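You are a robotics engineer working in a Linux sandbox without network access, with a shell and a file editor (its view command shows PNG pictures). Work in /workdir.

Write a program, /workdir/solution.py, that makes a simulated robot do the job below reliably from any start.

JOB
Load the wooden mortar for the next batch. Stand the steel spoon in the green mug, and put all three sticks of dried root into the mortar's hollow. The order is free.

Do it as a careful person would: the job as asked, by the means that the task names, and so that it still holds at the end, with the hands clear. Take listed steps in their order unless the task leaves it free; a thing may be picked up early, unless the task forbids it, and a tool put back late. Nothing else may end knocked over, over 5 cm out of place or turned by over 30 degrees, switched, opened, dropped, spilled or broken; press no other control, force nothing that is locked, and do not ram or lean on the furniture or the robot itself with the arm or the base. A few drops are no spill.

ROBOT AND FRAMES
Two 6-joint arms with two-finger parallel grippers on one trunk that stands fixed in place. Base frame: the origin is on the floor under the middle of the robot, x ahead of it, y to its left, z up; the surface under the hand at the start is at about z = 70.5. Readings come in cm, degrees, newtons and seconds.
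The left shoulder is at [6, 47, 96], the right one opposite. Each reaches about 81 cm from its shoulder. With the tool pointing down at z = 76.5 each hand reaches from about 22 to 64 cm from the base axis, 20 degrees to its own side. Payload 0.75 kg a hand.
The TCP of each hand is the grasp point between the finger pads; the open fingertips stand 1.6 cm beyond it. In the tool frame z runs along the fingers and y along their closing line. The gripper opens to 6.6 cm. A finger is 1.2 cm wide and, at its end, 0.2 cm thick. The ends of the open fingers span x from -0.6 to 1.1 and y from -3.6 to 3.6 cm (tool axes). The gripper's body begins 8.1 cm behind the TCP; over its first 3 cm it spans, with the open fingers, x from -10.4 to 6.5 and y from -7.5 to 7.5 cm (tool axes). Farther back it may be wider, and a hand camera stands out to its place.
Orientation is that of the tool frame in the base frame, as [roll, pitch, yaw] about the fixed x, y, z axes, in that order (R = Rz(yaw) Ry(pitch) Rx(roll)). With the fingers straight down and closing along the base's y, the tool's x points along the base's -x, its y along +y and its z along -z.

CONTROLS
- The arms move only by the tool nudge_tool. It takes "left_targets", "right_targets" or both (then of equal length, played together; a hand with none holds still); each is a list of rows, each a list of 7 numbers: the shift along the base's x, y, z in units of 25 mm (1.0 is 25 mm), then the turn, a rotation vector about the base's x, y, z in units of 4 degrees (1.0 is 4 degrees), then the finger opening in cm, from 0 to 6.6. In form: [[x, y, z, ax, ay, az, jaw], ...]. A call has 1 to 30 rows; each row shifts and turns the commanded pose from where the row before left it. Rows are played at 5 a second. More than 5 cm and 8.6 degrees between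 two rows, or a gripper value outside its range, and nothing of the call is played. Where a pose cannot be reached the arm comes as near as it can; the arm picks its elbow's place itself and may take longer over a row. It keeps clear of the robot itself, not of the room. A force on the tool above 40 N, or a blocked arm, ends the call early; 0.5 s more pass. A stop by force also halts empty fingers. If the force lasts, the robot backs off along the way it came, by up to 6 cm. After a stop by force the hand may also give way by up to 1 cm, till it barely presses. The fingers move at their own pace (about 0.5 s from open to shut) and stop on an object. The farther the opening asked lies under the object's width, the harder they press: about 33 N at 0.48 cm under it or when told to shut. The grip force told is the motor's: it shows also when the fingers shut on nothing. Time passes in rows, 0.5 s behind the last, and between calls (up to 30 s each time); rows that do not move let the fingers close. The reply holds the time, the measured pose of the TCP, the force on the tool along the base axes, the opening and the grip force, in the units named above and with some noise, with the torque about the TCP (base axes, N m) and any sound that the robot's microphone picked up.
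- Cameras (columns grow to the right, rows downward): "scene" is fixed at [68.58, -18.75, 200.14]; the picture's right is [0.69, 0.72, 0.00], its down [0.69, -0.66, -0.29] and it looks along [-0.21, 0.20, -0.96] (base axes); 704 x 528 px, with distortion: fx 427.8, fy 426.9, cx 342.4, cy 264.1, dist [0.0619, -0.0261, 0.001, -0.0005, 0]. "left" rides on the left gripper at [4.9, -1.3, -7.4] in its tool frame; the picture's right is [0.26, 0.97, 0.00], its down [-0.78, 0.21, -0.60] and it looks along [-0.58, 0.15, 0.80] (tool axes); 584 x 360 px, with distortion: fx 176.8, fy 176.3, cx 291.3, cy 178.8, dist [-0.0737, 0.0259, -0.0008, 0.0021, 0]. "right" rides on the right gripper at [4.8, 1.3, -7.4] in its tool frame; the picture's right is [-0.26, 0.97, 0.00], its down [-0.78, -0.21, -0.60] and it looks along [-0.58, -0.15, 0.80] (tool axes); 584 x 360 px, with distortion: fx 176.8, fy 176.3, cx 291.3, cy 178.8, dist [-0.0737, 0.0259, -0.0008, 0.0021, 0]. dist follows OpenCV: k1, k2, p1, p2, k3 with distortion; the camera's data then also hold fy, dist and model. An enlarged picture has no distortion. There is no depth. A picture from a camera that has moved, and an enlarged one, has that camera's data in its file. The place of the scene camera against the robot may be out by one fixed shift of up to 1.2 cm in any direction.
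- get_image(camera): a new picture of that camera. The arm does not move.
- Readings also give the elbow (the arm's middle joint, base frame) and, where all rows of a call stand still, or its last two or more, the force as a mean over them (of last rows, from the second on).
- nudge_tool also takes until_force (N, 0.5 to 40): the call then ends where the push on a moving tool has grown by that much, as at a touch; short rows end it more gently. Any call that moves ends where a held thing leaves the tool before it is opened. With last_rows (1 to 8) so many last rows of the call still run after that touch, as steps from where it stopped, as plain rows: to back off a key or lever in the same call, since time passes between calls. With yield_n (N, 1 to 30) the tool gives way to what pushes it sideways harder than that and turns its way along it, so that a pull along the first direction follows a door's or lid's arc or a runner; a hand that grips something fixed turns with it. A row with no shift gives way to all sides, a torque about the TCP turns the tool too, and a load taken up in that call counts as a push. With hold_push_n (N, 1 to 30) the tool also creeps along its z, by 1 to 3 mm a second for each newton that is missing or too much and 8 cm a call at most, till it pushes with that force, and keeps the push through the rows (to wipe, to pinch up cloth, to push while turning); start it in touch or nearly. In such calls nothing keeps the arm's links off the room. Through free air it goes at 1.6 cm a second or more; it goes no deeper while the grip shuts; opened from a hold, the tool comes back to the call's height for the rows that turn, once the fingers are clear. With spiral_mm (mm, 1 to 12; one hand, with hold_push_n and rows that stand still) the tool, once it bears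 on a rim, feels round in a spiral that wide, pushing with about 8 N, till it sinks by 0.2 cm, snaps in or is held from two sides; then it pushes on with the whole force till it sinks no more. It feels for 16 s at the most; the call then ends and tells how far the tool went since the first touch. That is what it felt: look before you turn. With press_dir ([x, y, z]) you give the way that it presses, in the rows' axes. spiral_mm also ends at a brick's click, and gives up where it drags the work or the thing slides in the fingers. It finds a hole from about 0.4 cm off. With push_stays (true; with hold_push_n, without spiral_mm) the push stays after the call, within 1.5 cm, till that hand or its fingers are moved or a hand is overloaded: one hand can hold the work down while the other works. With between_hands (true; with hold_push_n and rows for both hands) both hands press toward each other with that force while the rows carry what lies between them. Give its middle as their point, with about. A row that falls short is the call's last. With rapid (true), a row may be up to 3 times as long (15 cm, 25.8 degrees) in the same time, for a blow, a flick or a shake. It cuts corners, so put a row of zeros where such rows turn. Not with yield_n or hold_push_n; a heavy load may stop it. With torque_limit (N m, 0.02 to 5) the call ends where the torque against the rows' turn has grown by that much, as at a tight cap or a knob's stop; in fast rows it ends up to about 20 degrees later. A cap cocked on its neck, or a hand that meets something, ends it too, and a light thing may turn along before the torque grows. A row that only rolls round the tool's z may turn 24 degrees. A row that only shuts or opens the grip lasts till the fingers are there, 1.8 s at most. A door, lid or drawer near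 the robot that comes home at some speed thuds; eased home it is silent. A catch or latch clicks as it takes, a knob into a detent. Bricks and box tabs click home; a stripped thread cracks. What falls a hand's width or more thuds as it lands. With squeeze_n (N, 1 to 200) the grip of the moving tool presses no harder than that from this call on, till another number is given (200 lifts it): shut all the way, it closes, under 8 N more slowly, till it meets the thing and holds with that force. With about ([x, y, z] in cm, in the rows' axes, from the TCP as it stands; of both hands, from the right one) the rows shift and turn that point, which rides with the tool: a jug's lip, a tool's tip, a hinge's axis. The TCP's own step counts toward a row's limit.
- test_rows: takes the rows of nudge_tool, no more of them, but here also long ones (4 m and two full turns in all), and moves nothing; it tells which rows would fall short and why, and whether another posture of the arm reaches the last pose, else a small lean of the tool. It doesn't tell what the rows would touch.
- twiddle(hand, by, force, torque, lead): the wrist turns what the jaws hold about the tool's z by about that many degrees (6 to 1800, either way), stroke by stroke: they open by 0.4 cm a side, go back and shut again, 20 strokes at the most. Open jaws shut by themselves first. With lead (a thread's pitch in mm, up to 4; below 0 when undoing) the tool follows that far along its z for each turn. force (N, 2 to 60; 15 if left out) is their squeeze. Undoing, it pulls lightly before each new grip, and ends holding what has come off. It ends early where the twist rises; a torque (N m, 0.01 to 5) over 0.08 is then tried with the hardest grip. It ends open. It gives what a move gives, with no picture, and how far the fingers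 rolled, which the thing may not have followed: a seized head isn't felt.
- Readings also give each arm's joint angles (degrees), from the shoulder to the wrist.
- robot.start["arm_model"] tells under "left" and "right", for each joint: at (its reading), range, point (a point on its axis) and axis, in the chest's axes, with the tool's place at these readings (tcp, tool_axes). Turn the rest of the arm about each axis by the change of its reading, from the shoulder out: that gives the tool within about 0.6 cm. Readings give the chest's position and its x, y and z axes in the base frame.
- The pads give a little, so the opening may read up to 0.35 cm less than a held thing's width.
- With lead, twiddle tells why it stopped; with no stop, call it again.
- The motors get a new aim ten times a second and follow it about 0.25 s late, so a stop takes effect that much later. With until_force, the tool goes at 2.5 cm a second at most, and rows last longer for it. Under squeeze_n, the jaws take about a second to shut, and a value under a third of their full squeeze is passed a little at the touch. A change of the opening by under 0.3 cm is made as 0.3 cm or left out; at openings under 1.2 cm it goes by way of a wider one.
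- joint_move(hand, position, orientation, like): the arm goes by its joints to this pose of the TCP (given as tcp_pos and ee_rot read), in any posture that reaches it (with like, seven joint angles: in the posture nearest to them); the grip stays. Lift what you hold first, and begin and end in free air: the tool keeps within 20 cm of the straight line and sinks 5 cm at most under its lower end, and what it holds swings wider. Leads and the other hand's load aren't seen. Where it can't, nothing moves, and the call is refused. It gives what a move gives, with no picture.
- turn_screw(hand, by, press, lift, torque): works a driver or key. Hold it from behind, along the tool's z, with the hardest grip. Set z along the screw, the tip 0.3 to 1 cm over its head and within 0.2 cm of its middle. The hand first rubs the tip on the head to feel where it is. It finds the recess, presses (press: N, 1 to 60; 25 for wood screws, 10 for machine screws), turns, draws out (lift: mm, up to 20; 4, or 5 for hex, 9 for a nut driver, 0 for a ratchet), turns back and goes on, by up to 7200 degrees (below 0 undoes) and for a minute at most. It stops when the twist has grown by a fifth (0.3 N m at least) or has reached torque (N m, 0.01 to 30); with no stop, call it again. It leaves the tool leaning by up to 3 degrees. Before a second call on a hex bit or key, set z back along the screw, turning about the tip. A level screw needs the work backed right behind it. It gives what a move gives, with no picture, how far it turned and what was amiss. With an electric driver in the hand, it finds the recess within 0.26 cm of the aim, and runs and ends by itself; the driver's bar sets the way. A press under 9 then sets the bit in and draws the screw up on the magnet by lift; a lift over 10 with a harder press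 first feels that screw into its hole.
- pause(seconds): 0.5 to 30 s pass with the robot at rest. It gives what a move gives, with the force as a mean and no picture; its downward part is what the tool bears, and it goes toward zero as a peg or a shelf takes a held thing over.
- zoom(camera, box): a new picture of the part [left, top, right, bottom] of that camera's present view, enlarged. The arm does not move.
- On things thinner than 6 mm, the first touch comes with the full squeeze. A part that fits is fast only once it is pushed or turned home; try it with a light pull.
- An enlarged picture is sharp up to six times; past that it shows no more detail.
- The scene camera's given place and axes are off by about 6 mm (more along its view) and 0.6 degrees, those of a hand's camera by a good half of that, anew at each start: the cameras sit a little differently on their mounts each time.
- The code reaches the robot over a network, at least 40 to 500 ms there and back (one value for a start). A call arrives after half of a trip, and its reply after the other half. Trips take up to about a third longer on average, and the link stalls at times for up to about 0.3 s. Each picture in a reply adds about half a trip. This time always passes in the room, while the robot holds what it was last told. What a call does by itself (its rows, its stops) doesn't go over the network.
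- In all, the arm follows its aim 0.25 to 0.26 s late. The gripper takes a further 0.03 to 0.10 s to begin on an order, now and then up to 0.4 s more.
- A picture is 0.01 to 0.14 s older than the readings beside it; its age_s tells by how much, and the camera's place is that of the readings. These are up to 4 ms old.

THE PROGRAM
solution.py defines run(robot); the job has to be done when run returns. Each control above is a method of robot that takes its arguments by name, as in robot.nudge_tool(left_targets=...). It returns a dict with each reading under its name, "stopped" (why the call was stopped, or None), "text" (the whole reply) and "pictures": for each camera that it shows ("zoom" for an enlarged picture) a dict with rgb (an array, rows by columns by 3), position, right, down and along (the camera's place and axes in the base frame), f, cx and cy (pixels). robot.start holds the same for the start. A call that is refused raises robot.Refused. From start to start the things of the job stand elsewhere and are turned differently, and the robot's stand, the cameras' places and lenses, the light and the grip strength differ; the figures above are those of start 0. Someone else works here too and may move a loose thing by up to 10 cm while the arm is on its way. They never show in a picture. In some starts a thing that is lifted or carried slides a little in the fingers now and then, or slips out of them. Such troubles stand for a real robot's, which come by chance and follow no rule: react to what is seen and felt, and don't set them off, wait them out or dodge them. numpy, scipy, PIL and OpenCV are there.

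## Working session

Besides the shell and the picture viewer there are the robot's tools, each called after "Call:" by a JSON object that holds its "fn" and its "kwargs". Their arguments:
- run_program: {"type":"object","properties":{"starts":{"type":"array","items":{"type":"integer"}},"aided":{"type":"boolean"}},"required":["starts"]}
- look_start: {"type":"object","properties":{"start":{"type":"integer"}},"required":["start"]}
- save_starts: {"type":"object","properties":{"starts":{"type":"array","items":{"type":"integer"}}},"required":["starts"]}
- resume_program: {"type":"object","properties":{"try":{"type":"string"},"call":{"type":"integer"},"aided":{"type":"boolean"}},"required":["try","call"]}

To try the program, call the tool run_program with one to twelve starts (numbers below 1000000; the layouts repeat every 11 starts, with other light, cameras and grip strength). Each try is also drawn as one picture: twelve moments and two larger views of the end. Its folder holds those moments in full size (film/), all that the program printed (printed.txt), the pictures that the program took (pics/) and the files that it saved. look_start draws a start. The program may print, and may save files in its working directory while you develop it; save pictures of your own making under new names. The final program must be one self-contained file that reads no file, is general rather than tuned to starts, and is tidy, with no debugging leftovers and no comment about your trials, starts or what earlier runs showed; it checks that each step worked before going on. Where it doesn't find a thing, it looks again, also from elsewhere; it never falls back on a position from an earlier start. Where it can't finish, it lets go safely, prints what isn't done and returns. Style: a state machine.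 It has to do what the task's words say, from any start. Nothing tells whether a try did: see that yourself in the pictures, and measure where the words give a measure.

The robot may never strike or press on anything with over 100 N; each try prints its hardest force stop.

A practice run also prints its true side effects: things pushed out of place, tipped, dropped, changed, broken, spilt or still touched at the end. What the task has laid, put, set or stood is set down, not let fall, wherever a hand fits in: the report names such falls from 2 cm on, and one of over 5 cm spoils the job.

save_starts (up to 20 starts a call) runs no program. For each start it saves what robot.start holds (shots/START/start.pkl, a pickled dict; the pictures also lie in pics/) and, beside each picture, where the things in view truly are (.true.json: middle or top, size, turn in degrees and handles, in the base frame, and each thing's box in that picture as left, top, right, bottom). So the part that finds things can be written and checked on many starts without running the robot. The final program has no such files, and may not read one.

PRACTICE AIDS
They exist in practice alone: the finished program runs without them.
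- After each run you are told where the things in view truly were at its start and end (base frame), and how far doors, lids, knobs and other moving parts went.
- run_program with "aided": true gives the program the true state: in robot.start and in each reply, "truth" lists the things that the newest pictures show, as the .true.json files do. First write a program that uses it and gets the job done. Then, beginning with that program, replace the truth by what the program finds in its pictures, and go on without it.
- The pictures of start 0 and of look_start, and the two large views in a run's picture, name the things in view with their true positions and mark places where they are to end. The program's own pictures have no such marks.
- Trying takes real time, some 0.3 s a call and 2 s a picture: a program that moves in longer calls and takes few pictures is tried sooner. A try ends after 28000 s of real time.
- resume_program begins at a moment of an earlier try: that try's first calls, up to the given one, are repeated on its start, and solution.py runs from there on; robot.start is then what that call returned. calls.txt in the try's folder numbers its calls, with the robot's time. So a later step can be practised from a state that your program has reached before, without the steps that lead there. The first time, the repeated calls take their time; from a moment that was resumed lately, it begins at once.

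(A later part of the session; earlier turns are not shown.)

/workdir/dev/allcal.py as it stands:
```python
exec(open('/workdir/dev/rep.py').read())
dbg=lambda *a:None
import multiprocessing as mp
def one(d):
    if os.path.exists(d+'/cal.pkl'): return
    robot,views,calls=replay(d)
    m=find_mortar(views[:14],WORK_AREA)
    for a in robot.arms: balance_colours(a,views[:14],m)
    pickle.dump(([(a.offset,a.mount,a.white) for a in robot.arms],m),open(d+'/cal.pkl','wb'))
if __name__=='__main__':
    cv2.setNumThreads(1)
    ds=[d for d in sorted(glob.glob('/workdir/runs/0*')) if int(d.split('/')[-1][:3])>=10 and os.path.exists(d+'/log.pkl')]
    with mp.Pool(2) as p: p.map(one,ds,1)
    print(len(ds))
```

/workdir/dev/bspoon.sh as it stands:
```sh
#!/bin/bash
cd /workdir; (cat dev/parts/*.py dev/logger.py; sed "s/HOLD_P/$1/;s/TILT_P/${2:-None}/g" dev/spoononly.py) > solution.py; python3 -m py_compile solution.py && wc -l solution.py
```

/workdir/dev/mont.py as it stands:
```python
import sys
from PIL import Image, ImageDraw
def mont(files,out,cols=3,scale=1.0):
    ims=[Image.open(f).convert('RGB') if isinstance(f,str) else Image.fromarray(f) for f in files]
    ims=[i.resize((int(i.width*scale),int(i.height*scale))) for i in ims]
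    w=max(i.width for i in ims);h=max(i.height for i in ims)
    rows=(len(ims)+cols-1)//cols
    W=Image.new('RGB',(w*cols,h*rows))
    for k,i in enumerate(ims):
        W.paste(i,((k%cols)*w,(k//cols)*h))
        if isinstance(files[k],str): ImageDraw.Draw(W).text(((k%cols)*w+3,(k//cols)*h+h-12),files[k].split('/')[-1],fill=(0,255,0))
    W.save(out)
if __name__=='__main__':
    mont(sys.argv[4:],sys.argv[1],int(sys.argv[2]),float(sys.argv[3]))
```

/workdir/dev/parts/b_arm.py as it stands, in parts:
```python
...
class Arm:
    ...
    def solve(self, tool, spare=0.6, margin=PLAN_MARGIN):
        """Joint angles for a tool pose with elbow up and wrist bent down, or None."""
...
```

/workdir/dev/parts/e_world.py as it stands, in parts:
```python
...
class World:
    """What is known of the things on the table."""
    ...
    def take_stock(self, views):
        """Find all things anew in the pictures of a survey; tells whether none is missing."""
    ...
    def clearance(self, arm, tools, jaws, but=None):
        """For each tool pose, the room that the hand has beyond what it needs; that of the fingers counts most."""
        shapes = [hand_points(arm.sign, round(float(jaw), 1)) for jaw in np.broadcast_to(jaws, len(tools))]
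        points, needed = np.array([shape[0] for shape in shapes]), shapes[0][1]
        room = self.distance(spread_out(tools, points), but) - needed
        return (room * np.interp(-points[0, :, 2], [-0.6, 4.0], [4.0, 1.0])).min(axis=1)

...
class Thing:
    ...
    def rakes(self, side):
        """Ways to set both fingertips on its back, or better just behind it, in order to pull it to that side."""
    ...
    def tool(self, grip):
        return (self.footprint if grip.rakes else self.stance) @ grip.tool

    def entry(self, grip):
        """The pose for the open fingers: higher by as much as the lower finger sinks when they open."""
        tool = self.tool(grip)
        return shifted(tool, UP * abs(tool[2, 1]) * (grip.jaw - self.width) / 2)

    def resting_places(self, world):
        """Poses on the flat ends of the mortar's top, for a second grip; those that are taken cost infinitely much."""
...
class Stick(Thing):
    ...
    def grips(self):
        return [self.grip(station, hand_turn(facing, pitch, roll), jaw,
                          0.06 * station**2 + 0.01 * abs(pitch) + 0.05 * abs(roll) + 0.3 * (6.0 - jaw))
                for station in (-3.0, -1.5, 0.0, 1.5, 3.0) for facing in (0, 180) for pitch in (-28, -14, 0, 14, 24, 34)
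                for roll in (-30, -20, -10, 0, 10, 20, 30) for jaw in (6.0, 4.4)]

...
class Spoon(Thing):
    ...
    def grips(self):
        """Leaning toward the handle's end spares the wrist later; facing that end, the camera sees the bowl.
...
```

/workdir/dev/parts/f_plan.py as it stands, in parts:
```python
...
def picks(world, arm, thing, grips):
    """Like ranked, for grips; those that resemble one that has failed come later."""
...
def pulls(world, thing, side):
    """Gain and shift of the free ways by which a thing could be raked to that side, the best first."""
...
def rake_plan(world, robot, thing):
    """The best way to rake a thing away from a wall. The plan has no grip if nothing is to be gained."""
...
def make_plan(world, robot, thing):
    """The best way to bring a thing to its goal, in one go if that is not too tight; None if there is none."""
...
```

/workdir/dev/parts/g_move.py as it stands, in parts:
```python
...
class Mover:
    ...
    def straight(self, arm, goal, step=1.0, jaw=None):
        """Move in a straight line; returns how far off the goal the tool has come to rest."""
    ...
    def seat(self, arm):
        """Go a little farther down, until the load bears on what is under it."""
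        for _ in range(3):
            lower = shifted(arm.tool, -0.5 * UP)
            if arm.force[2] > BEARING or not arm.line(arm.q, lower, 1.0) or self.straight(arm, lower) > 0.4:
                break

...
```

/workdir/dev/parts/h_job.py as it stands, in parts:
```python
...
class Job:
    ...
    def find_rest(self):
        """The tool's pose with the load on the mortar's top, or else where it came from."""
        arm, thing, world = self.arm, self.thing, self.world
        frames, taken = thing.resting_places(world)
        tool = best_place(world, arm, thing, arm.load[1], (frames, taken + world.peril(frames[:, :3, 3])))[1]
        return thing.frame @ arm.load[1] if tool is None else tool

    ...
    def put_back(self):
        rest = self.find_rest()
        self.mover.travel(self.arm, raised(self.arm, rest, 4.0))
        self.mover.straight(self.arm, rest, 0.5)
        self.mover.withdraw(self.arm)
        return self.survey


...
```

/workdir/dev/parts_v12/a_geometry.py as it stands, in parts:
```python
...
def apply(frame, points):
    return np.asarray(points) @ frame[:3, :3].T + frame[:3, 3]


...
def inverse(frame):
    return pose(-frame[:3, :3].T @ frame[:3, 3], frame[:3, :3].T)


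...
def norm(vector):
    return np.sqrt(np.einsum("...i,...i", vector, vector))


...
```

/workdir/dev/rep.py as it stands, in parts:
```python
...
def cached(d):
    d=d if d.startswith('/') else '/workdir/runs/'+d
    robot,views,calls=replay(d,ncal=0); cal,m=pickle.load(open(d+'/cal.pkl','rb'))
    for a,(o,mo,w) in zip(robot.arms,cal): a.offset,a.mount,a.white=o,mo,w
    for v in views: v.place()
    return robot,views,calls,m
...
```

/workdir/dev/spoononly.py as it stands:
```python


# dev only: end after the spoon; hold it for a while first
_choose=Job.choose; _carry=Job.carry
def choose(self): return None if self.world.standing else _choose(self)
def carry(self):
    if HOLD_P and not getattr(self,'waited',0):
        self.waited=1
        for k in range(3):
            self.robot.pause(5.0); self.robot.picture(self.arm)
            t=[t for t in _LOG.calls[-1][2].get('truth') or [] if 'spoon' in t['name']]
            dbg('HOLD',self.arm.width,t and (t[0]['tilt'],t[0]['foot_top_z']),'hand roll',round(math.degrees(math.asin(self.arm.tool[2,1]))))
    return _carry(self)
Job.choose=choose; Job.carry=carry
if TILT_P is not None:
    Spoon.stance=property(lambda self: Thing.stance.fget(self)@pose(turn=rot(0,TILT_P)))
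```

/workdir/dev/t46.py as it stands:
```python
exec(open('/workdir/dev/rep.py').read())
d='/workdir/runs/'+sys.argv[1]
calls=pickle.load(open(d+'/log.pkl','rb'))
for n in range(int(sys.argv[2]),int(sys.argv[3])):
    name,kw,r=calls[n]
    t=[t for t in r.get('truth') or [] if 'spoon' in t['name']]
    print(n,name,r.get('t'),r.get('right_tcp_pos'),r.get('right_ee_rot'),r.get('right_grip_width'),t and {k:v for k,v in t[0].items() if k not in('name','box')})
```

Call:
{"fn": "run_program", "kwargs": {"starts": [48,56,60,65,82,81,53,91], "aided": true}}

```text
start 48: the program ran to its end; ended at 105 s after 65 calls; force stops 0; side effects: none; picture: runs/031_start48/film.png
truly, at the start (base frame, cm): steel spoon middle [51.3, -16.4, 83.8], turned -80.0 degrees; mug middle [46.6, -43.5, 75.2], turned 62.0 degrees; phone stand middle [81.0, 73.0, 89.5], turned -10.0 degrees; stick of dried root middle [38.8, 26.5, 71.6], turned 29.0 degrees; wooden mortar middle [40.4, -8.6, 76.7], turned -80.0 degrees; stick of dried root middle [47.1, 24.0, 71.7], turned -90.0 degrees; stick of dried root middle [43.3, 42.1, 71.6], turned 104.0 degrees
truly, at the end (base frame, cm): steel spoon middle [48.0, -46.5, 78.8], turned 150.0 degrees; mug middle [46.6, -43.5, 75.2], turned 62.0 degrees; phone stand middle [81.0, 73.0, 89.5], turned -10.0 degrees; stick of dried root middle [38.8, 26.5, 71.6], turned 29.0 degrees; wooden mortar middle [40.4, -8.6, 76.7], turned -80.0 degrees; stick of dried root middle [47.1, 24.0, 71.7], turned -90.0 degrees; stick of dried root middle [43.3, 42.1, 71.6], turned 104.0 degrees; flat brush middle [63.5, -42.5, 71.3], turned -62.0 degrees; bristles of the flat brush middle [69.0, -53.0, 71.3], turned to 1.3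 degrees (shut -45.0, open 45.0); blue pail middle [68.3, 45.3, 80.4], turned -90.0 degrees; lilac basin middle [85.5, -33.5, 75.6], turned -90.0 degrees
truly, parts that move: bristles of the flat brush turns from -45 (shut) to 45 (open) degrees: 1.3 at the start, 1.3 to 1.3 on the way, 1.3 at the end
solution.py:1799: SyntaxWarning: "is not" with 'int' literal. Did you mean "!="?
  if 0 is not None:
Not done: only 0 of the sticks are in the hollow

start 56: the program ran to its end; ended at 114 s after 78 calls; force stops 0; side effects: none; picture: runs/031_start56/film.png
truly, at the start (base frame, cm): steel spoon middle [43.3, -22.1, 83.8], turned -133.0 degrees; mug middle [38.7, -42.8, 75.2], turned -103.0 degrees; phone stand middle [83.9, 78.5, 89.5], turned -5.0 degrees; stick of dried root middle [37.6, 25.9, 71.6], turned 129.0 degrees; wooden mortar middle [42.9, -8.7, 76.7], turned -133.0 degrees; stick of dried root middle [47.3, 28.2, 71.7], turned 61.0 degrees; stick of dried root middle [39.3, 36.9, 71.6], turned -179.0 degrees
truly, at the end (base frame, cm): steel spoon middle [40.4, -38.6, 78.8], turned -113.0 degrees; mug middle [38.7, -42.8, 75.2], turned -103.0 degrees; phone stand middle [83.9, 78.5, 89.5], turned -5.0 degrees; stick of dried root middle [37.6, 25.9, 71.6], turned 129.0 degrees; wooden mortar middle [42.9, -8.7, 76.7], turned -133.0 degrees; stick of dried root middle [47.3, 28.2, 71.7], turned 61.0 degrees; stick of dried root middle [39.3, 36.9, 71.6], turned -179.0 degrees; flat brush middle [63.5, -42.5, 71.3], turned -62.0 degrees; bristles of the flat brush middle [69.0, -53.0, 71.3], turned to 1.3 degrees (shut -45.0, open 45.0); blue pail middle [68.3, 45.3, 80.4], turned -90.0 degrees
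truly, parts that move: bristles of the flat brush turns from -45 (shut) to 45 (open) degrees: 1.3 at the start, 1.3 to 1.3 on the way, 1.3 at the end
solution.py:1799: SyntaxWarning: "is not" with 'int' literal. Did you mean "!="?
  if 0 is not None:
grasp: stopped in row 4 (right hand): the held thing left the tool; the commanded pose is now the measured one
Not done: only 0 of the sticks are in the hollow

start 60: the program ran to its end; ended at 394 s after 209 calls; force stops 0; side effects: none; picture: runs/031_start60/film.png
truly, at the start (base frame, cm): steel spoon middle [49.8, -13.6, 83.8], turned -8.0 degrees; mug middle [44.9, -51.3, 75.2], turned -141.0 degrees; phone stand middle [83.3, 66.4, 89.5], turned -21.0 degrees; stick of dried root middle [39.1, 14.6, 71.6], turned -53.0 degrees; wooden mortar middle [39.0, -21.4, 76.7], turned -9.0 degrees; stick of dried root middle [50.3, 14.1, 71.7], turned 89.0 degrees; stick of dried root middle [46.5, 27.3, 71.6], turned 70.0 degrees
truly, at the end (base frame, cm): steel spoon middle [45.3, -7.2, 71.4], turned -12.0 degrees; mug middle [44.9, -51.3, 75.2], turned -141.0 degrees; phone stand middle [83.3, 66.4, 89.5], turned -21.0 degrees; stick of dried root middle [41.4, -23.6, 77.0], turned 45.0 degrees; wooden mortar middle [39.0, -21.4, 76.7], turned -9.0 degrees; stick of dried root middle [37.3, -19.2, 76.2], turned 33.0 degrees; stick of dried root middle [39.0, -21.6, 76.0], turned -143.0 degrees; blue pail middle [68.3, 35.3, 80.4], turned -90.0 degrees; white dosing cup middle [73.2, 31.4, 74.1], turned -90.0 degrees
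solution.py:1799: SyntaxWarning: "is not" with 'int' literal. Did you mean "!="?
  if 0 is not None:
approach: the spoon is no longer where it was
Not done: the spoon does not stand in the mug

start 65: the program ran to its end; ended at 82 s after 43 calls; force stops 0; side effects: none; picture: runs/031_start65/film.png
truly, at the start (base frame, cm): steel spoon middle [44.2, -14.2, 83.8], turned -88.0 degrees; mug middle [34.3, -44.0, 75.2], turned -65.0 degrees; phone stand middle [88.2, 56.9, 89.5], turned -143.0 degrees; stick of dried root middle [30.0, 23.2, 71.6], turned 63.0 degrees; wooden mortar middle [34.5, -5.1, 76.7], turned -88.0 degrees; stick of dried root middle [44.1, 25.0, 71.7], turned -75.0 degrees; stick of dried root middle [38.6, 33.3, 71.6], turned 1.0 degrees
truly, at the end (base frame, cm): steel spoon middle [33.7, -39.7, 78.8], turned -90.0 degrees; mug middle [34.3, -44.0, 75.2], turned -65.0 degrees; phone stand middle [88.2, 56.9, 89.5], turned -143.0 degrees; stick of dried root middle [30.0, 23.2, 71.6], turned 63.0 degrees; wooden mortar middle [34.5, -5.1, 76.7], turned -88.0 degrees; stick of dried root middle [44.1, 25.0, 71.7], turned -75.0 degrees; stick of dried root middle [38.6, 33.3, 71.6], turned 1.0 degrees; flat brush middle [58.5, -42.5, 71.3], turned -62.0 degrees; bristles of the flat brush middle [64.0, -53.0, 71.3], turned to 1.3 degrees (shut -45.0, open 45.0); blue pail middle [63.3, 45.3, 80.4], turned -90.0 degrees
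truly, parts that move: bristles of the flat brush turns from -45 (shut) to 45 (open) degrees: 1.3 at the start, 1.3 to 1.3 on the way, 1.3 at the end
solution.py:1799: SyntaxWarning: "is not" with 'int' literal. Did you mean "!="?
  if 0 is not None:
Not done: only 0 of the sticks are in the hollow

start 82: the program ran to its end; ended at 73 s after 43 calls; force stops 0; side effects: none; picture: runs/031_start82/film.png
truly, at the start (base frame, cm): steel spoon middle [49.8, -13.6, 83.8], turned -8.0 degrees; mug middle [44.9, -51.3, 75.2], turned -141.0 degrees; phone stand middle [83.3, 66.4, 89.5], turned -21.0 degrees; stick of dried root middle [39.1, 14.6, 71.6], turned -53.0 degrees; wooden mortar middle [39.0, -21.4, 76.7], turned -9.0 degrees; stick of dried root middle [50.3, 14.1, 71.7], turned 89.0 degrees; stick of dried root middle [46.5, 27.3, 71.6], turned 70.0 degrees
truly, at the end (base frame, cm): steel spoon middle [48.9, -49.6, 78.8], turned -161.0 degrees; mug middle [44.9, -51.3, 75.2], turned -141.0 degrees; phone stand middle [83.3, 66.4, 89.5], turned -21.0 degrees; stick of dried root middle [39.1, 14.6, 71.6], turned -53.0 degrees; wooden mortar middle [39.0, -21.4, 76.7], turned -9.0 degrees; stick of dried root middle [50.3, 14.1, 71.7], turned 89.0 degrees; stick of dried root middle [46.5, 27.3, 71.6], turned 70.0 degrees; flat brush middle [63.5, -52.5, 71.3], turned -62.0 degrees; bristles of the flat brush middle [69.0, -63.0, 71.3], turned to 1.3 degrees (shut -45.0, open 45.0); blue pail middle [68.3, 35.3, 80.4], turned -90.0 degrees
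truly, parts that move: bristles of the flat brush turns from -45 (shut) to 45 (open) degrees: 1.3 at the start, 1.3 to 1.3 on the way, 1.3 at the end
solution.py:1799: SyntaxWarning: "is not" with 'int' literal. Did you mean "!="?
  if 0 is not None:
Not done: only 0 of the sticks are in the hollow

start 81: the program ran to its end; ended at 67 s after 43 calls; force stops 0; side effects: none; picture: runs/031_start81/film.png
truly, at the start (base frame, cm): steel spoon middle [51.3, -16.4, 83.8], turned -80.0 degrees; mug middle [46.6, -43.5, 75.2], turned 62.0 degrees; phone stand middle [81.0, 73.0, 89.5], turned -10.0 degrees; stick of dried root middle [38.8, 26.5, 71.6], turned 29.0 degrees; wooden mortar middle [40.4, -8.6, 76.7], turned -80.0 degrees; stick of dried root middle [47.0, 24.0, 71.7], turned -90.0 degrees; stick of dried root middle [43.3, 42.1, 71.6], turned 104.0 degrees
truly, at the end (base frame, cm): steel spoon middle [46.0, -42.4, 78.8], turned -92.0 degrees; mug middle [46.6, -43.5, 75.2], turned 62.0 degrees; phone stand middle [81.0, 73.0, 89.5], turned -10.0 degrees; stick of dried root middle [38.8, 26.5, 71.6], turned 29.0 degrees; wooden mortar middle [40.4, -8.6, 76.7], turned -80.0 degrees; stick of dried root middle [47.0, 24.0, 71.7], turned -90.0 degrees; stick of dried root middle [43.3, 42.1, 71.6], turned 104.0 degrees; flat brush middle [63.5, -42.5, 71.3], turned -62.0 degrees; bristles of the flat brush middle [69.0, -53.0, 71.3], turned to 1.3 degrees (shut -45.0, open 45.0); blue pail middle [68.3, 45.3, 80.4], turned -90.0 degrees; lilac basin middle [85.5, -33.5, 75.6], turned -90.0 degrees
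truly, parts that move: bristles of the flat brush turns from -45 (shut) to 45 (open) degrees: 1.3 at the start, 1.3 to 1.3 on the way, 1.3 at the end
solution.py:1799: SyntaxWarning: "is not" with 'int' literal. Did you mean "!="?
  if 0 is not None:
Not done: only 0 of the sticks are in the hollow

start 53: the program ran to its end; ended at 72 s after 42 calls; force stops 0; side effects: none; picture: runs/031_start53/film.png
truly, at the start (base frame, cm): steel spoon middle [34.6, -19.0, 83.8], turned -173.0 degrees; mug middle [37.6, -43.2, 75.2], turned -93.0 degrees; phone stand middle [76.9, 64.0, 89.5], turned 70.0 degrees; stick of dried root middle [39.1, 27.8, 71.6], turned 36.0 degrees; wooden mortar middle [43.0, -8.6, 76.7], turned -173.0 degrees; stick of dried root middle [47.0, 19.0, 71.7], turned -90.0 degrees; stick of dried root middle [48.9, 34.9, 71.6], turned -86.0 degrees
truly, at the end (base frame, cm): steel spoon middle [36.7, -38.9, 78.8], turned -66.0 degrees; mug middle [37.6, -43.2, 75.2], turned -93.0 degrees; phone stand middle [76.9, 64.0, 89.5], turned 70.0 degrees; stick of dried root middle [39.1, 27.8, 71.6], turned 36.0 degrees; wooden mortar middle [43.0, -8.6, 76.7], turned -173.0 degrees; stick of dried root middle [47.0, 19.0, 71.7], turned -90.0 degrees; stick of dried root middle [48.9, 34.9, 71.6], turned -86.0 degrees; flat brush middle [63.5, -47.5, 71.3], turned -62.0 degrees; blue pail middle [68.3, 40.3, 80.4], turned -90.0 degrees; bristles of the flat brush middle [69.0, -58.0, 71.3], turned to 1.3 degrees (shut -45.0, open 45.0)
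truly, parts that move: bristles of the flat brush turns from -45 (shut) to 45 (open) degrees: 1.3 at the start, 1.3 to 1.3 on the way, 1.3 at the end
solution.py:1799: SyntaxWarning: "is not" with 'int' literal. Did you mean "!="?
  if 0 is not None:
Not done: only 0 of the sticks are in the hollow

start 91: the program ran to its end; ended at 85 s after 44 calls; force stops 0; side effects: none; picture: runs/031_start91/film.png
truly, at the start (base frame, cm): steel spoon middle [51.1, 5.6, 83.8], turned 16.0 degrees; mug middle [41.3, -31.9, 75.2], turned -87.0 degrees; phone stand middle [94.8, 66.8, 89.5], turned 39.0 degrees; stick of dried root middle [44.1, 26.3, 71.6], turned -70.0 degrees; wooden mortar middle [44.4, -6.0, 76.7], turned 16.0 degrees; stick of dried root middle [50.8, 19.5, 71.7], turned 85.0 degrees; stick of dried root middle [44.7, 40.5, 71.6], turned -96.0 degrees
truly, at the end (base frame, cm): steel spoon middle [43.0, -28.2, 78.7], turned -129.0 degrees; mug middle [41.3, -31.9, 75.2], turned -86.0 degrees; phone stand middle [94.8, 66.8, 89.5], turned 39.0 degrees; stick of dried root middle [44.1, 26.3, 71.6], turned -70.0 degrees; wooden mortar middle [44.4, -6.0, 76.7], turned 16.0 degrees; stick of dried root middle [50.8, 19.5, 71.7], turned 85.0 degrees; stick of dried root middle [44.7, 40.5, 71.6], turned -96.0 degrees; flat brush middle [68.5, -47.5, 71.3], turned -62.0 degrees
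truly, parts that move: bristles of the flat brush turns from -45 (shut) to 45 (open) degrees: 1.3 at the start, 1.3 to 1.3 on the way, 1.3 at the end
solution.py:1799: SyntaxWarning: "is not" with 'int' literal. Did you mean "!="?
  if 0 is not None:
Not done: only 0 of the sticks are in the hollow
```

```bash
cd /workdir; grep -c lay_down runs/031_*/notes.txt; grep -v -E "stick|leaning|hollow|viewpoint" runs/031_start60/notes.txt | sed -n 1,75p | cut -c1-170; python3 dev/t46.py 031_start60 28 44 | cut -c1-250
```

```text
runs/031_start48/notes.txt:1
runs/031_start53/notes.txt:0
runs/031_start56/notes.txt:0
runs/031_start60/notes.txt:1
runs/031_start65/notes.txt:0
runs/031_start81/notes.txt:0
runs/031_start82/notes.txt:0
runs/031_start91/notes.txt:0
[0] == survey
[21] mug 0.7763322575533096 [ 45.99 -50.37  80.13] 44.355447015089766
[21] spoon 83.0 [0.65 0.72 0.61 0.3  0.25 0.3  0.42 0.39 0.43]
[21] == choose
[21] plan spoon [ 49.59 -13.93  84.11] right False 0.40831756670406094 [ 0.55 -0.09 -0.83] None
[21] == approach
[22] travel left [-0.15  0.11 -0.13] [ 0.4   0.61 -0.39] 6.61
[23] travel right [0.18 0.12 0.2 ] [-0.75 -1.64 -0.36] 6.61
[24] again [0.78 0.68 0.76 0.71]
[24] seen [ 0.15 -0.1  -0.01] [ 2.89 -0.43  0.03]
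[24] == hover
[25] travel right [ 0.24  0.23 -0.2 ] [-0.38 -0.02 -0.28] 6.61
[26] again [0.79 0.6  0.76 0.76]
[26] seen [0.06 0.   0.01] [-1.62  0.28 -0.12]
[26] == grasp
[27] straight right [0.03 0.14 0.12] [ 0.08 -0.19  0.14] F [-11.5 -10.5   3.2] 3.6
[28] straight right [-0.13  0.03 -0.14] [0.03 0.21 0.12] F [3.5 3.2 7. ] 3.6
[29] width 0.72 [2.4 2.8 4.2] [-0.09  0.07 -0.  ]
[30] straight right [0.02 0.   0.47] [ 0.33 -0.32  0.15] F [ -2.3  -2.1 -10. ] 0.14
[30] == carry
[30] == lay_down
[31] straight right [-0.22 -0.15 -0.06] [0.05 0.03 0.44] F [-1.1 -2.3 -9.2] 0.14
[32] travel right [ 0.09 -0.11 -0.15] [-0.16  0.06 -0.24] 0.14
[33] straight right [ 0.14  0.08 -0.7 ] [-0.35  0.45 -0.18] F [1.6 4.2 6. ] 0.14
[34] straight right [-0.03 -0.02 -0.08] [-0.01 -0.   -0.01] F [0.4 2.  7.8] 0.14
[35] straight right [-0.13 -0.08 -0.46] [-0.19  0.43 -0.08] F [ 0.4  2.7 11.8] 0.14
[36] == release
[38] straight right [0.08 0.25 1.05] [ 0.27 -0.79  0.34] F [11.4 11.9 -5.9] 3.25
[39] straight right [-0.07 -0.06  0.18] [ 0.3  -0.11 -0.11] F [-0.3 -2.  -8.7] 6.55
[39] == choose
[39] plan spoon [ 49.87 -13.96  84.41] right False 0.4152604727062159 [ 0.55 -0.08 -0.83] None
[39] == approach
[40] travel right [ 0.24 -0.   -0.15] [-0.23  0.33  0.09] 6.55
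[41] again [0.28 0.25 0.28 0.19]
[41] spoon 83.0 [0.5  0.5  0.43 0.47 0.46 0.52 0.42 0.41 0.41]
[41] seen [12.   18.04 -0.51] [ -24.37 -175.22   -9.19]
[41] == choose
[41] plan spoon [61.87  4.07 83.9 ] left True 3.753689653877814 [ 0.54 -0.17 -0.82] None
[41] == approach
[43] travel right [-0.51 -0.34 -0.86] [ 0.36  1.11 -0.05] 6.55
[44] travel left [ 0.2  -0.08  1.71] [-1.04 -1.45  0.29] 6.61
[45] again [0.07 0.07 0.07 0.06]
[45] spoon 83.0 [0.37 0.39 0.4  0.41 0.41 0.4  0.49 0.38 0.47]
[45] TROUBLE the spoon is no longer where it was
[45] == recover
[46] == survey
[47] travel left [-0.4   0.24 -1.14] [ 1.    0.5  -0.36] 6.61
[68] mug 0.7837617811031158 [ 45.99 -50.36  80.12] 44.32039997287525
[68] spoon 83.0 [0.43 0.42 0.42 0.33 0.27 0.31 0.48 0.49 0.47]
[68] spoon 70.5 [0.47 0.47 0.44 0.47 0.45 0.43 0.38 0.42 0.32]
[68] spoon 70.5 [0.6  0.66 0.53 0.47 0.46 0.45 0.53 0.51 0.5 ]
[68] == choose
[68] == approach
[69] travel right [ 0.1   0.33 -0.36] [-0.82 -0.57 -0.14] 6.55
[70] travel left [ 0.15 -0.2   0.42] [-0.92 -2.78 -0.47] 6.61
[71] seen [0.2 0.2 0. ] [0. 0. 0.]
[71] == hover
[72] travel left [-0.09  0.06  0.03] [ 0.26  0.34 -0.31] 6.61
[73] seen [-0.2 -0.2  0. ] [0. 0. 0.]
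[73] == grasp
[74] straight left [-0.04 -0.05 -0.21] [-0.04  0.19 -0.17] F [-5.9  5.8  6.7] 6.0
[75] straight left [ 0.24 -0.09  0.07] [ 0.05 -0.03  0.02] F [-9.8  8.2  7.2] 6.0
[76] width 3.02 [-10.1   9.9   6. ] [ 0.1  -0.02  0.13]
[77] straight left [ 0.11 -0.17  0.64] [-0.24 -0.68  0.15] F [ 12.4 -10.6  -9.6] 3.02
[77] == carry
[77] goal True [ 26.03 -13.18  84.67] [-0.08 -0.46 -0.88]
[78] travel left [-0.39  0.3  -0.05] [-1.75  1.23  0.05] 3.02
[79] site moved [0.15 0.01 0.  ]
[79] == lower
[79] goal True [ 26.18 -13.17  84.67] [-0.08 -0.46 -0.88]
[81] travel left [-0.04 -0.11  0.1 ] [-0.16  1.85  0.18] 3.02
[82] straight left [ 0.11 -0.09  0.03] [ 0.26  0.33 -0.31] F [-2.   0.9  3.4] 3.02
[83] straight left [-0.04 -0.07  0.  ] [-0.35 -0.28 -0.04] F [-8.7 21.   3. ] 3.02
[83] == release
[85] straight left [0.05 0.1  0.75] [-0.48 -0.54  0.15] F [  8.8 -23.   -4.7] 4.41
28 nudge_tool 48.1 [47.21, -13.62, 84.55] [-179.4, -33.2, -9.5] 3.6 {'centre': [49.8, -13.6, 83.8], 'size': [18.9, 3.9, 1.8], 'yaw': -8.0, 'tilt': 17, 'foot_top_z': [82.4, 85.3], 'handles': [[47.2, -13.2, 83.8]]}
29 nudge_tool 49.6 [47.17, -13.66, 84.41] [-179.6, -33.2, -9.1] 0.72 {'centre': [49.7, -13.8, 83.8], 'size': [18.9, 3.9, 1.8], 'yaw': -7.0, 'tilt': 17, 'foot_top_z': [82.3, 85.3], 'handles': [[47.1, -13.5, 83.7]]}
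30 nudge_tool 51.0 [47.14, -13.63, 87.94] [-180.0, -32.9, -8.9] 0.14 {'centre': [49.6, -13.4, 87.4], 'size': [18.9, 3.9, 1.8], 'yaw': 1.0, 'tilt': 91, 'foot_top_z': [85.4, 89.5], 'handles': [[47.0, -13.5, 87.4]]}
31 nudge_tool 52.3 [47.35, -13.43, 93.92] [-180.0, -32.9, -9.1] 0.14 {'centre': [49.7, -13.3, 92.4], 'size': [18.9, 3.9, 1.8], 'yaw': 1.0, 'tilt': 95, 'foot_top_z': [86.2, 98.5], 'handles': [[47.4, -13.3, 93.6]]}
32 nudge_tool 53.5 [47.08, -13.42, 93.56] [-179.3, -33.2, -8.7] 0.14 {'centre': [49.4, -13.2, 92.0], 'size': [18.9, 3.9, 1.8], 'yaw': 3.0, 'tilt': 96, 'foot_top_z': [85.4, 98.5], 'handles': [[47.2, -13.3, 93.3]]}
33 nudge_tool 57.4 [47.04, -13.69, 85.11] [-179.1, -33.6, -9.2] 0.14 {'centre': [49.6, -13.5, 84.5], 'size': [18.9, 3.9, 1.8], 'yaw': 2.0, 'tilt': 91, 'foot_top_z': [81.9, 87.2], 'handles': [[47.0, -13.5, 84.3]]}
34 nudge_tool 58.2 [47.07, -13.67, 84.69] [-179.1, -33.6, -9.2] 0.14 {'centre': [49.6, -13.4, 84.2], 'size': [18.9, 3.9, 1.8], 'yaw': 2.0, 'tilt': 91, 'foot_top_z': [81.1, 87.3], 'handles': [[47.0, -13.5, 83.9]]}
35 nudge_tool 59.1 [47.2, -13.59, 84.65] [-178.8, -34.0, -9.3] 0.14 {'centre': [49.7, -13.4, 84.3], 'size': [18.9, 3.9, 1.8], 'yaw': 2.0, 'tilt': 91, 'foot_top_z': [81.2, 87.3], 'handles': [[47.1, -13.4, 83.9]]}
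36 nudge_tool 61.4 [47.24, -13.58, 84.67] [-178.7, -34.2, -9.2] 1.54 {'centre': [49.5, -12.1, 82.8], 'size': [18.9, 3.9, 1.8], 'yaw': 43.0, 'tilt': 14, 'foot_top_z': [79.6, 86.0], 'handles': [[47.6, -13.9, 83.4]]}
37 nudge_tool 63.3 [47.23, -13.59, 84.66] [-178.7, -34.2, -9.3] 3.25 {'centre': [49.5, -12.1, 82.9], 'size': [18.9, 3.9, 1.8], 'yaw': 39.0, 'tilt': 21, 'foot_top_z': [78.6, 87.2], 'handles': [[47.6, -13.7, 83.8]]}
38 nudge_tool 64.7 [44.84, -13.5, 86.87] [-179.2, -33.4, -9.3] 3.25 {'centre': [45.4, -7.1, 71.6], 'size': [18.9, 3.9, 1.8], 'yaw': -12.0, 'tilt': 19, 'foot_top_z': [69.8, 73.3], 'handles': [[42.8, -6.6, 71.6]]}
39 nudge_tool 65.9 [44.9, -13.39, 92.69] [-179.5, -33.3, -8.8] 6.55 {'centre': [45.3, -7.2, 71.4], 'size': [18.9, 3.9, 1.8], 'yaw': -12.0, 'tilt': 17, 'foot_top_z': [69.9, 72.9], 'handles': [[42.8, -6.6, 71.4]]}
40 nudge_tool 67.5 [48.63, -9.69, 92.31] [-179.0, -33.2, -8.9] 6.55 {'centre': [45.3, -7.2, 71.4], 'size': [18.9, 3.9, 1.8], 'yaw': -12.0, 'tilt': 17, 'foot_top_z': [69.9, 72.9], 'handles': [[42.8, -6.6, 71.4]]}
41 get_image None None None None {'centre': [45.3, -7.2, 71.4], 'size': [18.9, 3.9, 1.8], 'yaw': -12.0, 'tilt': 17, 'foot_top_z': [69.9, 72.9], 'handles': [[42.8, -6.6, 71.4]]}
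42 nudge_tool 75.5 [40.68, -38.17, 105.81] [-171.7, -1.3, -147.2] 6.55 {'centre': [45.3, -7.2, 71.4], 'size': [18.9, 3.9, 1.8], 'yaw': -12.0, 'tilt': 17, 'foot_top_z': [69.9, 72.9], 'handles': [[42.8, -6.6, 71.4]]}
43 nudge_tool 77.8 [38.7, -45.34, 108.94] [178.8, 1.7, -179.0] 6.55 {'centre': [45.3, -7.2, 71.4], 'size': [18.9, 3.9, 1.8], 'yaw': -12.0, 'tilt': 17, 'foot_top_z': [69.9, 72.9], 'handles': [[42.8, -6.6, 71.4]]}
```

```bash
cd /workdir; OMP_NUM_THREADS=1 timeout 400 python3 dev/allcal.py | tail -1; cat > dev/t54.py <<'E'
exec(open('/workdir/dev/rep.py').read())
_dbg=dbg; dbg=lambda *a:None
robot,views,calls,m=cached('031_start60'); w=World(); w.take_stock(views[:14]); sp=w.spoon
p=make_plan(w,robot,sp); arm=p.arm
hold=inverse(sp.frame)@sp.tool(p.grip)
frames,taken=sp.resting_places(w)
print(taken)
T=frames@hold
for t,f in zip(T,frames):
    q=arm.solve(t,margin=-90)
    print(f[:3,3],f[:3,0],'room %.2f'%w.clearance(arm,t[None],2.2,sp)[0],'spare %.1f'%(arm.upper+arm.fore-norm(t[:3,3]-t[:3,2]*arm.hand-arm.shoulder)),q)
vs=[v for v in views if 47<v.n<=68]; w.take_stock(vs); sp=w.spoon
print(sp.frame,sp.floor,apply(inverse(w.mortar),sp.frame[:3,3]),[s.frame[:3,3] for s in w.sticks])
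print([next(picks(w,a,sp,sp.grips()),[math.inf])[0] for a in robot.arms])
for side in(-1,1):
    print(side,pulls(w,sp,side)[:2],[next(picks(w,a,sp,sp.rakes(side)),[math.inf])[0] for a in robot.arms])
print(rake_plan(w,robot,sp)); print(make_plan(w,robot,sp))
E
OMP_NUM_THREADS=1 python3 dev/t54.py; grep -E "spoon 70.5|plan |TROUBLE" runs/031_start60/notes.txt | cut -c1-150
```

```text
156
[0. 0. 0. 0. 0. 0. 0. 0. 0. 0. 0. 0.]
[ 52.64 -23.    83.9 ] [-0.16 -0.99  0.  ] room 1.89 spare 3.8 [ 32.12  50.38  51.95  -7.52  84.37 -47.4 ]
[ 52.64 -23.    83.9 ] [0.16 0.99 0.  ] room 1.89 spare 10.8 [ 21.62  35.04  80.65   9.95  59.52 116.23]
[ 52.48 -23.99  83.9 ] [-0.16 -0.99  0.  ] room 1.89 spare 4.4 [ 31.35  48.6   55.35  -7.63  82.67 -47.93]
[ 52.48 -23.99  83.9 ] [0.16 0.99 0.  ] room 1.89 spare 11.3 [ 20.61  34.13  82.29  10.12  58.95 115.04]
[ 52.32 -24.98  83.9 ] [-0.16 -0.99  0.  ] room 1.89 spare 5.1 [ 30.56  46.96  58.46  -7.75  81.1  -48.5 ]
[ 52.32 -24.98  83.9 ] [0.16 0.99 0.  ] room 1.89 spare 11.8 [ 19.58  33.27  83.85  10.28  58.43 113.83]
[ 25.4  -18.54  83.9 ] [-0.16 -0.99  0.  ] room 1.89 spare 19.8 [ 59.33  20.14 106.67  -4.09  62.58 -19.18]
[ 25.4  -18.54  83.9 ] [0.16 0.99 0.  ] room 1.89 spare 30.3 [ 50.75   4.08 131.3    8.43  36.22 143.61]
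[ 25.24 -19.53  83.9 ] [-0.16 -0.99  0.  ] room 1.89 spare 20.7 [ 58.8   18.74 108.97  -4.22  61.64 -19.59]
[ 25.24 -19.53  83.9 ] [0.16 0.99 0.  ] room 1.89 spare 31.2 [ 49.74   2.76 133.11   8.77  35.85 142.3 ]
[ 25.08 -20.51  83.9 ] [-0.16 -0.99  0.  ] room 1.89 spare 21.6 [ 58.24  17.36 111.23  -4.36  60.74 -20.01]
[ 25.08 -20.51  83.9 ] [0.16 0.99 0.  ] room 1.89 spare 32.0 [ 48.66   1.45 134.87   9.12  35.52 140.92]
[[ 0.97  0.22 -0.08 45.19]
 [-0.23  0.95 -0.23 -7.48]
 [ 0.03  0.24  0.97 71.47]
 [ 0.    0.    0.    1.  ]] 70.5 [ -3.99 -15.05 -11.53] [array([46.2 , 27.  , 71.65]), array([49.8 , 13.6 , 71.65]), array([38.8 , 14.4 , 71.65])]
[inf, inf]
-1 [] [inf, inf]
1 [(np.float64(4.076788887509972), array([1.64, 6.81, 0.  ])), (np.float64(3.9863146439369697), array([1.17, 4.86, 0.  ]))] [inf, inf]
Plan(arm=None, grip=None, relay=False, cost=0.0, stroke=None)
None
[21] plan spoon [ 49.59 -13.93  84.11] right False 0.40831756670406094 [ 0.55 -0.09 -0.83] None
[39] plan spoon [ 49.87 -13.96  84.41] right False 0.4152604727062159 [ 0.55 -0.08 -0.83] None
[41] plan spoon [61.87  4.07 83.9 ] left True 3.753689653877814 [ 0.54 -0.17 -0.82] None
[45] TROUBLE the spoon is no longer where it was
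[68] spoon 70.5 [0.47 0.47 0.44 0.47 0.45 0.43 0.38 0.42 0.32]
[68] spoon 70.5 [0.6  0.66 0.53 0.47 0.46 0.45 0.53 0.51 0.5 ]
[68] plan stick of root [46.2  27.   71.65] left True 1.2901853893437516 [ 0.18  0.44 -0.88] None
[86] plan stick of root [ 26.09 -13.91  84.15] right False 0.6327903256184864 [ 0.  0. -1.] None
[107] plan stick of root [49.8  13.6  71.65] left True 1.3754092477493849 [-0.01 -0.41 -0.91] None
[125] plan stick of root [ 26.12 -13.81  84.43] right False 0.7524216499207654 [ 0.  0. -1.] None
[146] plan stick of root [38.8  14.4  71.65] left True 2.397931009586926 [-0.26  0.39 -0.88] None
[166] plan stick of root [ 26.06 -14.04  84.58] right False 1.6997649761600417 [ 0.17 -0.03 -0.98] None
[209] spoon 70.5 [0.47 0.45 0.43 0.4  0.5  0.44 0.46 0.45 0.42]
[209] spoon 70.5 [0.6  0.65 0.53 0.47 0.46 0.44 0.52 0.5  0.5 ]
```

```bash
cd /workdir; cat > dev/t55.py <<'E'
exec(open('/workdir/dev/rep.py').read())
_dbg=dbg; dbg=lambda *a:None
robot,views,calls,m=cached('031_start60'); w=World()
vs=[v for v in views if 47<v.n<=68]; w.take_stock(vs); sp=w.spoon
print(robot.left.upper,robot.left.fore,robot.left.hand)
for arm in robot.arms:
  R=sp.rakes(1)
  for g in R[6::12]+R[8::12]:
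    t=sp.entry(g); q=arm.solve(t,margin=-90)
    print(arm.name,t[:3,3],t[:3,2],t[:3,0],'room %.2f'%w.clearance(arm,t[None],4.0,sp)[0],'spare %.1f'%(arm.upper+arm.fore-norm(t[:3,3]-t[:3,2]*arm.hand-arm.shoulder)),q if q is not None else '')
E
OMP_NUM_THREADS=1 python3 dev/t55.py | awk '{ if ($0 !~ /room -[2-9]/) print }' | cut -c1-170 | head -60
```

```text
30.5804921477729 30.005372852207653 19.97170248126083
left [45.29 -7.21 72.5 ] [ 0.  0. -1.] [0.23 0.97 0.  ] room -1.70 spare -6.5 
left [45.06 -8.18 72.65] [-0.04 -0.17 -0.98] [ 0.23  0.96 -0.17] room -0.57 spare -4.9 
left [45.13 -7.88 72.75] [-0.08 -0.33 -0.94] [ 0.22  0.91 -0.34] room 0.18 spare -2.7 
left [45.21 -7.56 72.79] [-0.12 -0.49 -0.87] [ 0.2   0.84 -0.5 ] room 1.69 spare -0.8 
left [45.28 -7.24 72.77] [-0.15 -0.62 -0.77] [ 0.18  0.74 -0.64] room 2.75 spare 0.6 [ 44.64  78.24  27.67  40.44  58.06 -76.07]
left [45.41 -6.72 72.32] [-0.15 -0.62 -0.77] [-0.18 -0.74  0.64] room 0.28 spare 0.8 [ 44.19  77.42  30.26  41.26  57.   102.17]
left [45.35 -6.97 72.44] [-0.12 -0.49 -0.87] [-0.2  -0.84  0.5 ] room 0.85 spare -0.5 
left [45.28 -7.24 72.51] [-0.08 -0.33 -0.94] [-0.22 -0.91  0.34] room -1.04 spare -2.3 
left [44.85 -9.06 72.15] [-0.04 -0.17 -0.98] [ 0.23  0.96 -0.17] room -1.29 spare -5.5 
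left [44.92 -8.75 72.25] [-0.08 -0.33 -0.94] [ 0.22  0.91 -0.34] room -0.32 spare -3.3 
left [45.   -8.44 72.29] [-0.12 -0.49 -0.87] [ 0.2   0.84 -0.5 ] room 0.84 spare -1.4 
left [45.07 -8.12 72.27] [-0.15 -0.62 -0.77] [ 0.18  0.74 -0.64] room 0.97 spare 0.1 
left [45.2  -7.6  71.82] [-0.15 -0.62 -0.77] [-0.18 -0.74  0.64] room 0.59 spare 0.3 
left [45.14 -7.85 71.94] [-0.12 -0.49 -0.87] [-0.2  -0.84  0.5 ] room -0.05 spare -1.1 
left [45.07 -8.11 72.01] [-0.08 -0.33 -0.94] [-0.22 -0.91  0.34] room -1.94 spare -2.9 
right [45.29 -7.21 72.5 ] [ 0.  0. -1.] [0.23 0.97 0.  ] room -1.70 spare 4.5 [ 45.36  60.27  55.91   0.    63.82 148.92]
right [45.06 -8.18 72.65] [-0.04 -0.17 -0.98] [ 0.23  0.96 -0.17] room -0.57 spare 2.4 [ 46.62  66.31  43.73  -5.05  78.7  151.54]
right [45.13 -7.88 72.75] [-0.08 -0.33 -0.94] [ 0.22  0.91 -0.34] room 0.18 spare -0.8 
right [45.21 -7.56 72.79] [-0.12 -0.49 -0.87] [ 0.2   0.84 -0.5 ] room 1.69 spare -4.0 
right [45.28 -7.24 72.77] [-0.15 -0.62 -0.77] [ 0.18  0.74 -0.64] room 2.75 spare -7.1 
right [45.41 -6.72 72.32] [-0.15 -0.62 -0.77] [-0.18 -0.74  0.64] room 0.28 spare -7.6 
right [45.35 -6.97 72.44] [-0.12 -0.49 -0.87] [-0.2  -0.84  0.5 ] room 1.08 spare -4.6 
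right [45.28 -7.24 72.51] [-0.08 -0.33 -0.94] [-0.22 -0.91  0.34] room -0.81 spare -1.4 
right [45.15 -7.79 72.5 ] [ 0.  0. -1.] [-0.23 -0.97  0.  ] room -1.36 spare 5.1 [ 45.04  59.08  58.39   0.    62.53 -31.4 ]
right [45.39 -6.81 72.65] [ 0.04  0.17 -0.98] [-0.23 -0.96 -0.17] room -1.94 spare 7.1 [ 43.67  54.94  67.38   7.11  49.46 -37.02]
right [44.85 -9.06 72.15] [-0.04 -0.17 -0.98] [ 0.23  0.96 -0.17] room -1.29 spare 3.2 [ 46.17  64.54  48.42  -5.18  75.75 151.38]
right [44.92 -8.75 72.25] [-0.08 -0.33 -0.94] [ 0.22  0.91 -0.34] room -0.32 spare -0.1 
right [45.   -8.44 72.29] [-0.12 -0.49 -0.87] [ 0.2   0.84 -0.5 ] room 0.84 spare -3.3 
right [45.07 -8.12 72.27] [-0.15 -0.62 -0.77] [ 0.18  0.74 -0.64] room 0.97 spare -6.3 
right [45.2  -7.6  71.82] [-0.15 -0.62 -0.77] [-0.18 -0.74  0.64] room 0.59 spare -6.9 
right [45.14 -7.85 71.94] [-0.12 -0.49 -0.87] [-0.2  -0.84  0.5 ] room 0.19 spare -3.9 
right [45.07 -8.11 72.01] [-0.08 -0.33 -0.94] [-0.22 -0.91  0.34] room -1.71 spare -0.7 
right [45.01 -8.39 72.03] [-0.04 -0.17 -0.98] [-0.23 -0.96  0.17] room -1.54 spare 2.6 [ 46.51  66.48  44.66  -5.09  77.6  -28.46]
```

```bash
cd /workdir; python3 - <<'E'
def sub(f,a,b):
    p='dev/parts/'+f; s=open(p).read(); assert s.count(a)==1,(f,a,s.count(a)); open(p,'w').write(s.replace(a,b))
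sub('h_job.py','''        """The tool's pose with the load on the mortar's top, or else where it came from."""''','''        """The tool's pose with the load just over the mortar's top, or else where it came from."""''')
sub('h_job.py','''        frames, taken = thing.resting_places(world)
        tool = best''','''        frames, taken = thing.resting_places(world)
        frames[:, 2, 3] += 0.8
        tool = best''')
sub('h_job.py','''        self.mover.straight(self.arm, rest, 0.5)
''','''        self.mover.straight(self.arm, rest, 0.5)
        self.mover.seat(self.arm)
''')
E
sed -i 's/if TILT_P is not None:/if "TILT_P" != "None":/' dev/spoononly.py; dev/bspoon.sh 0 -14
```

```text
1802 solution.py
```

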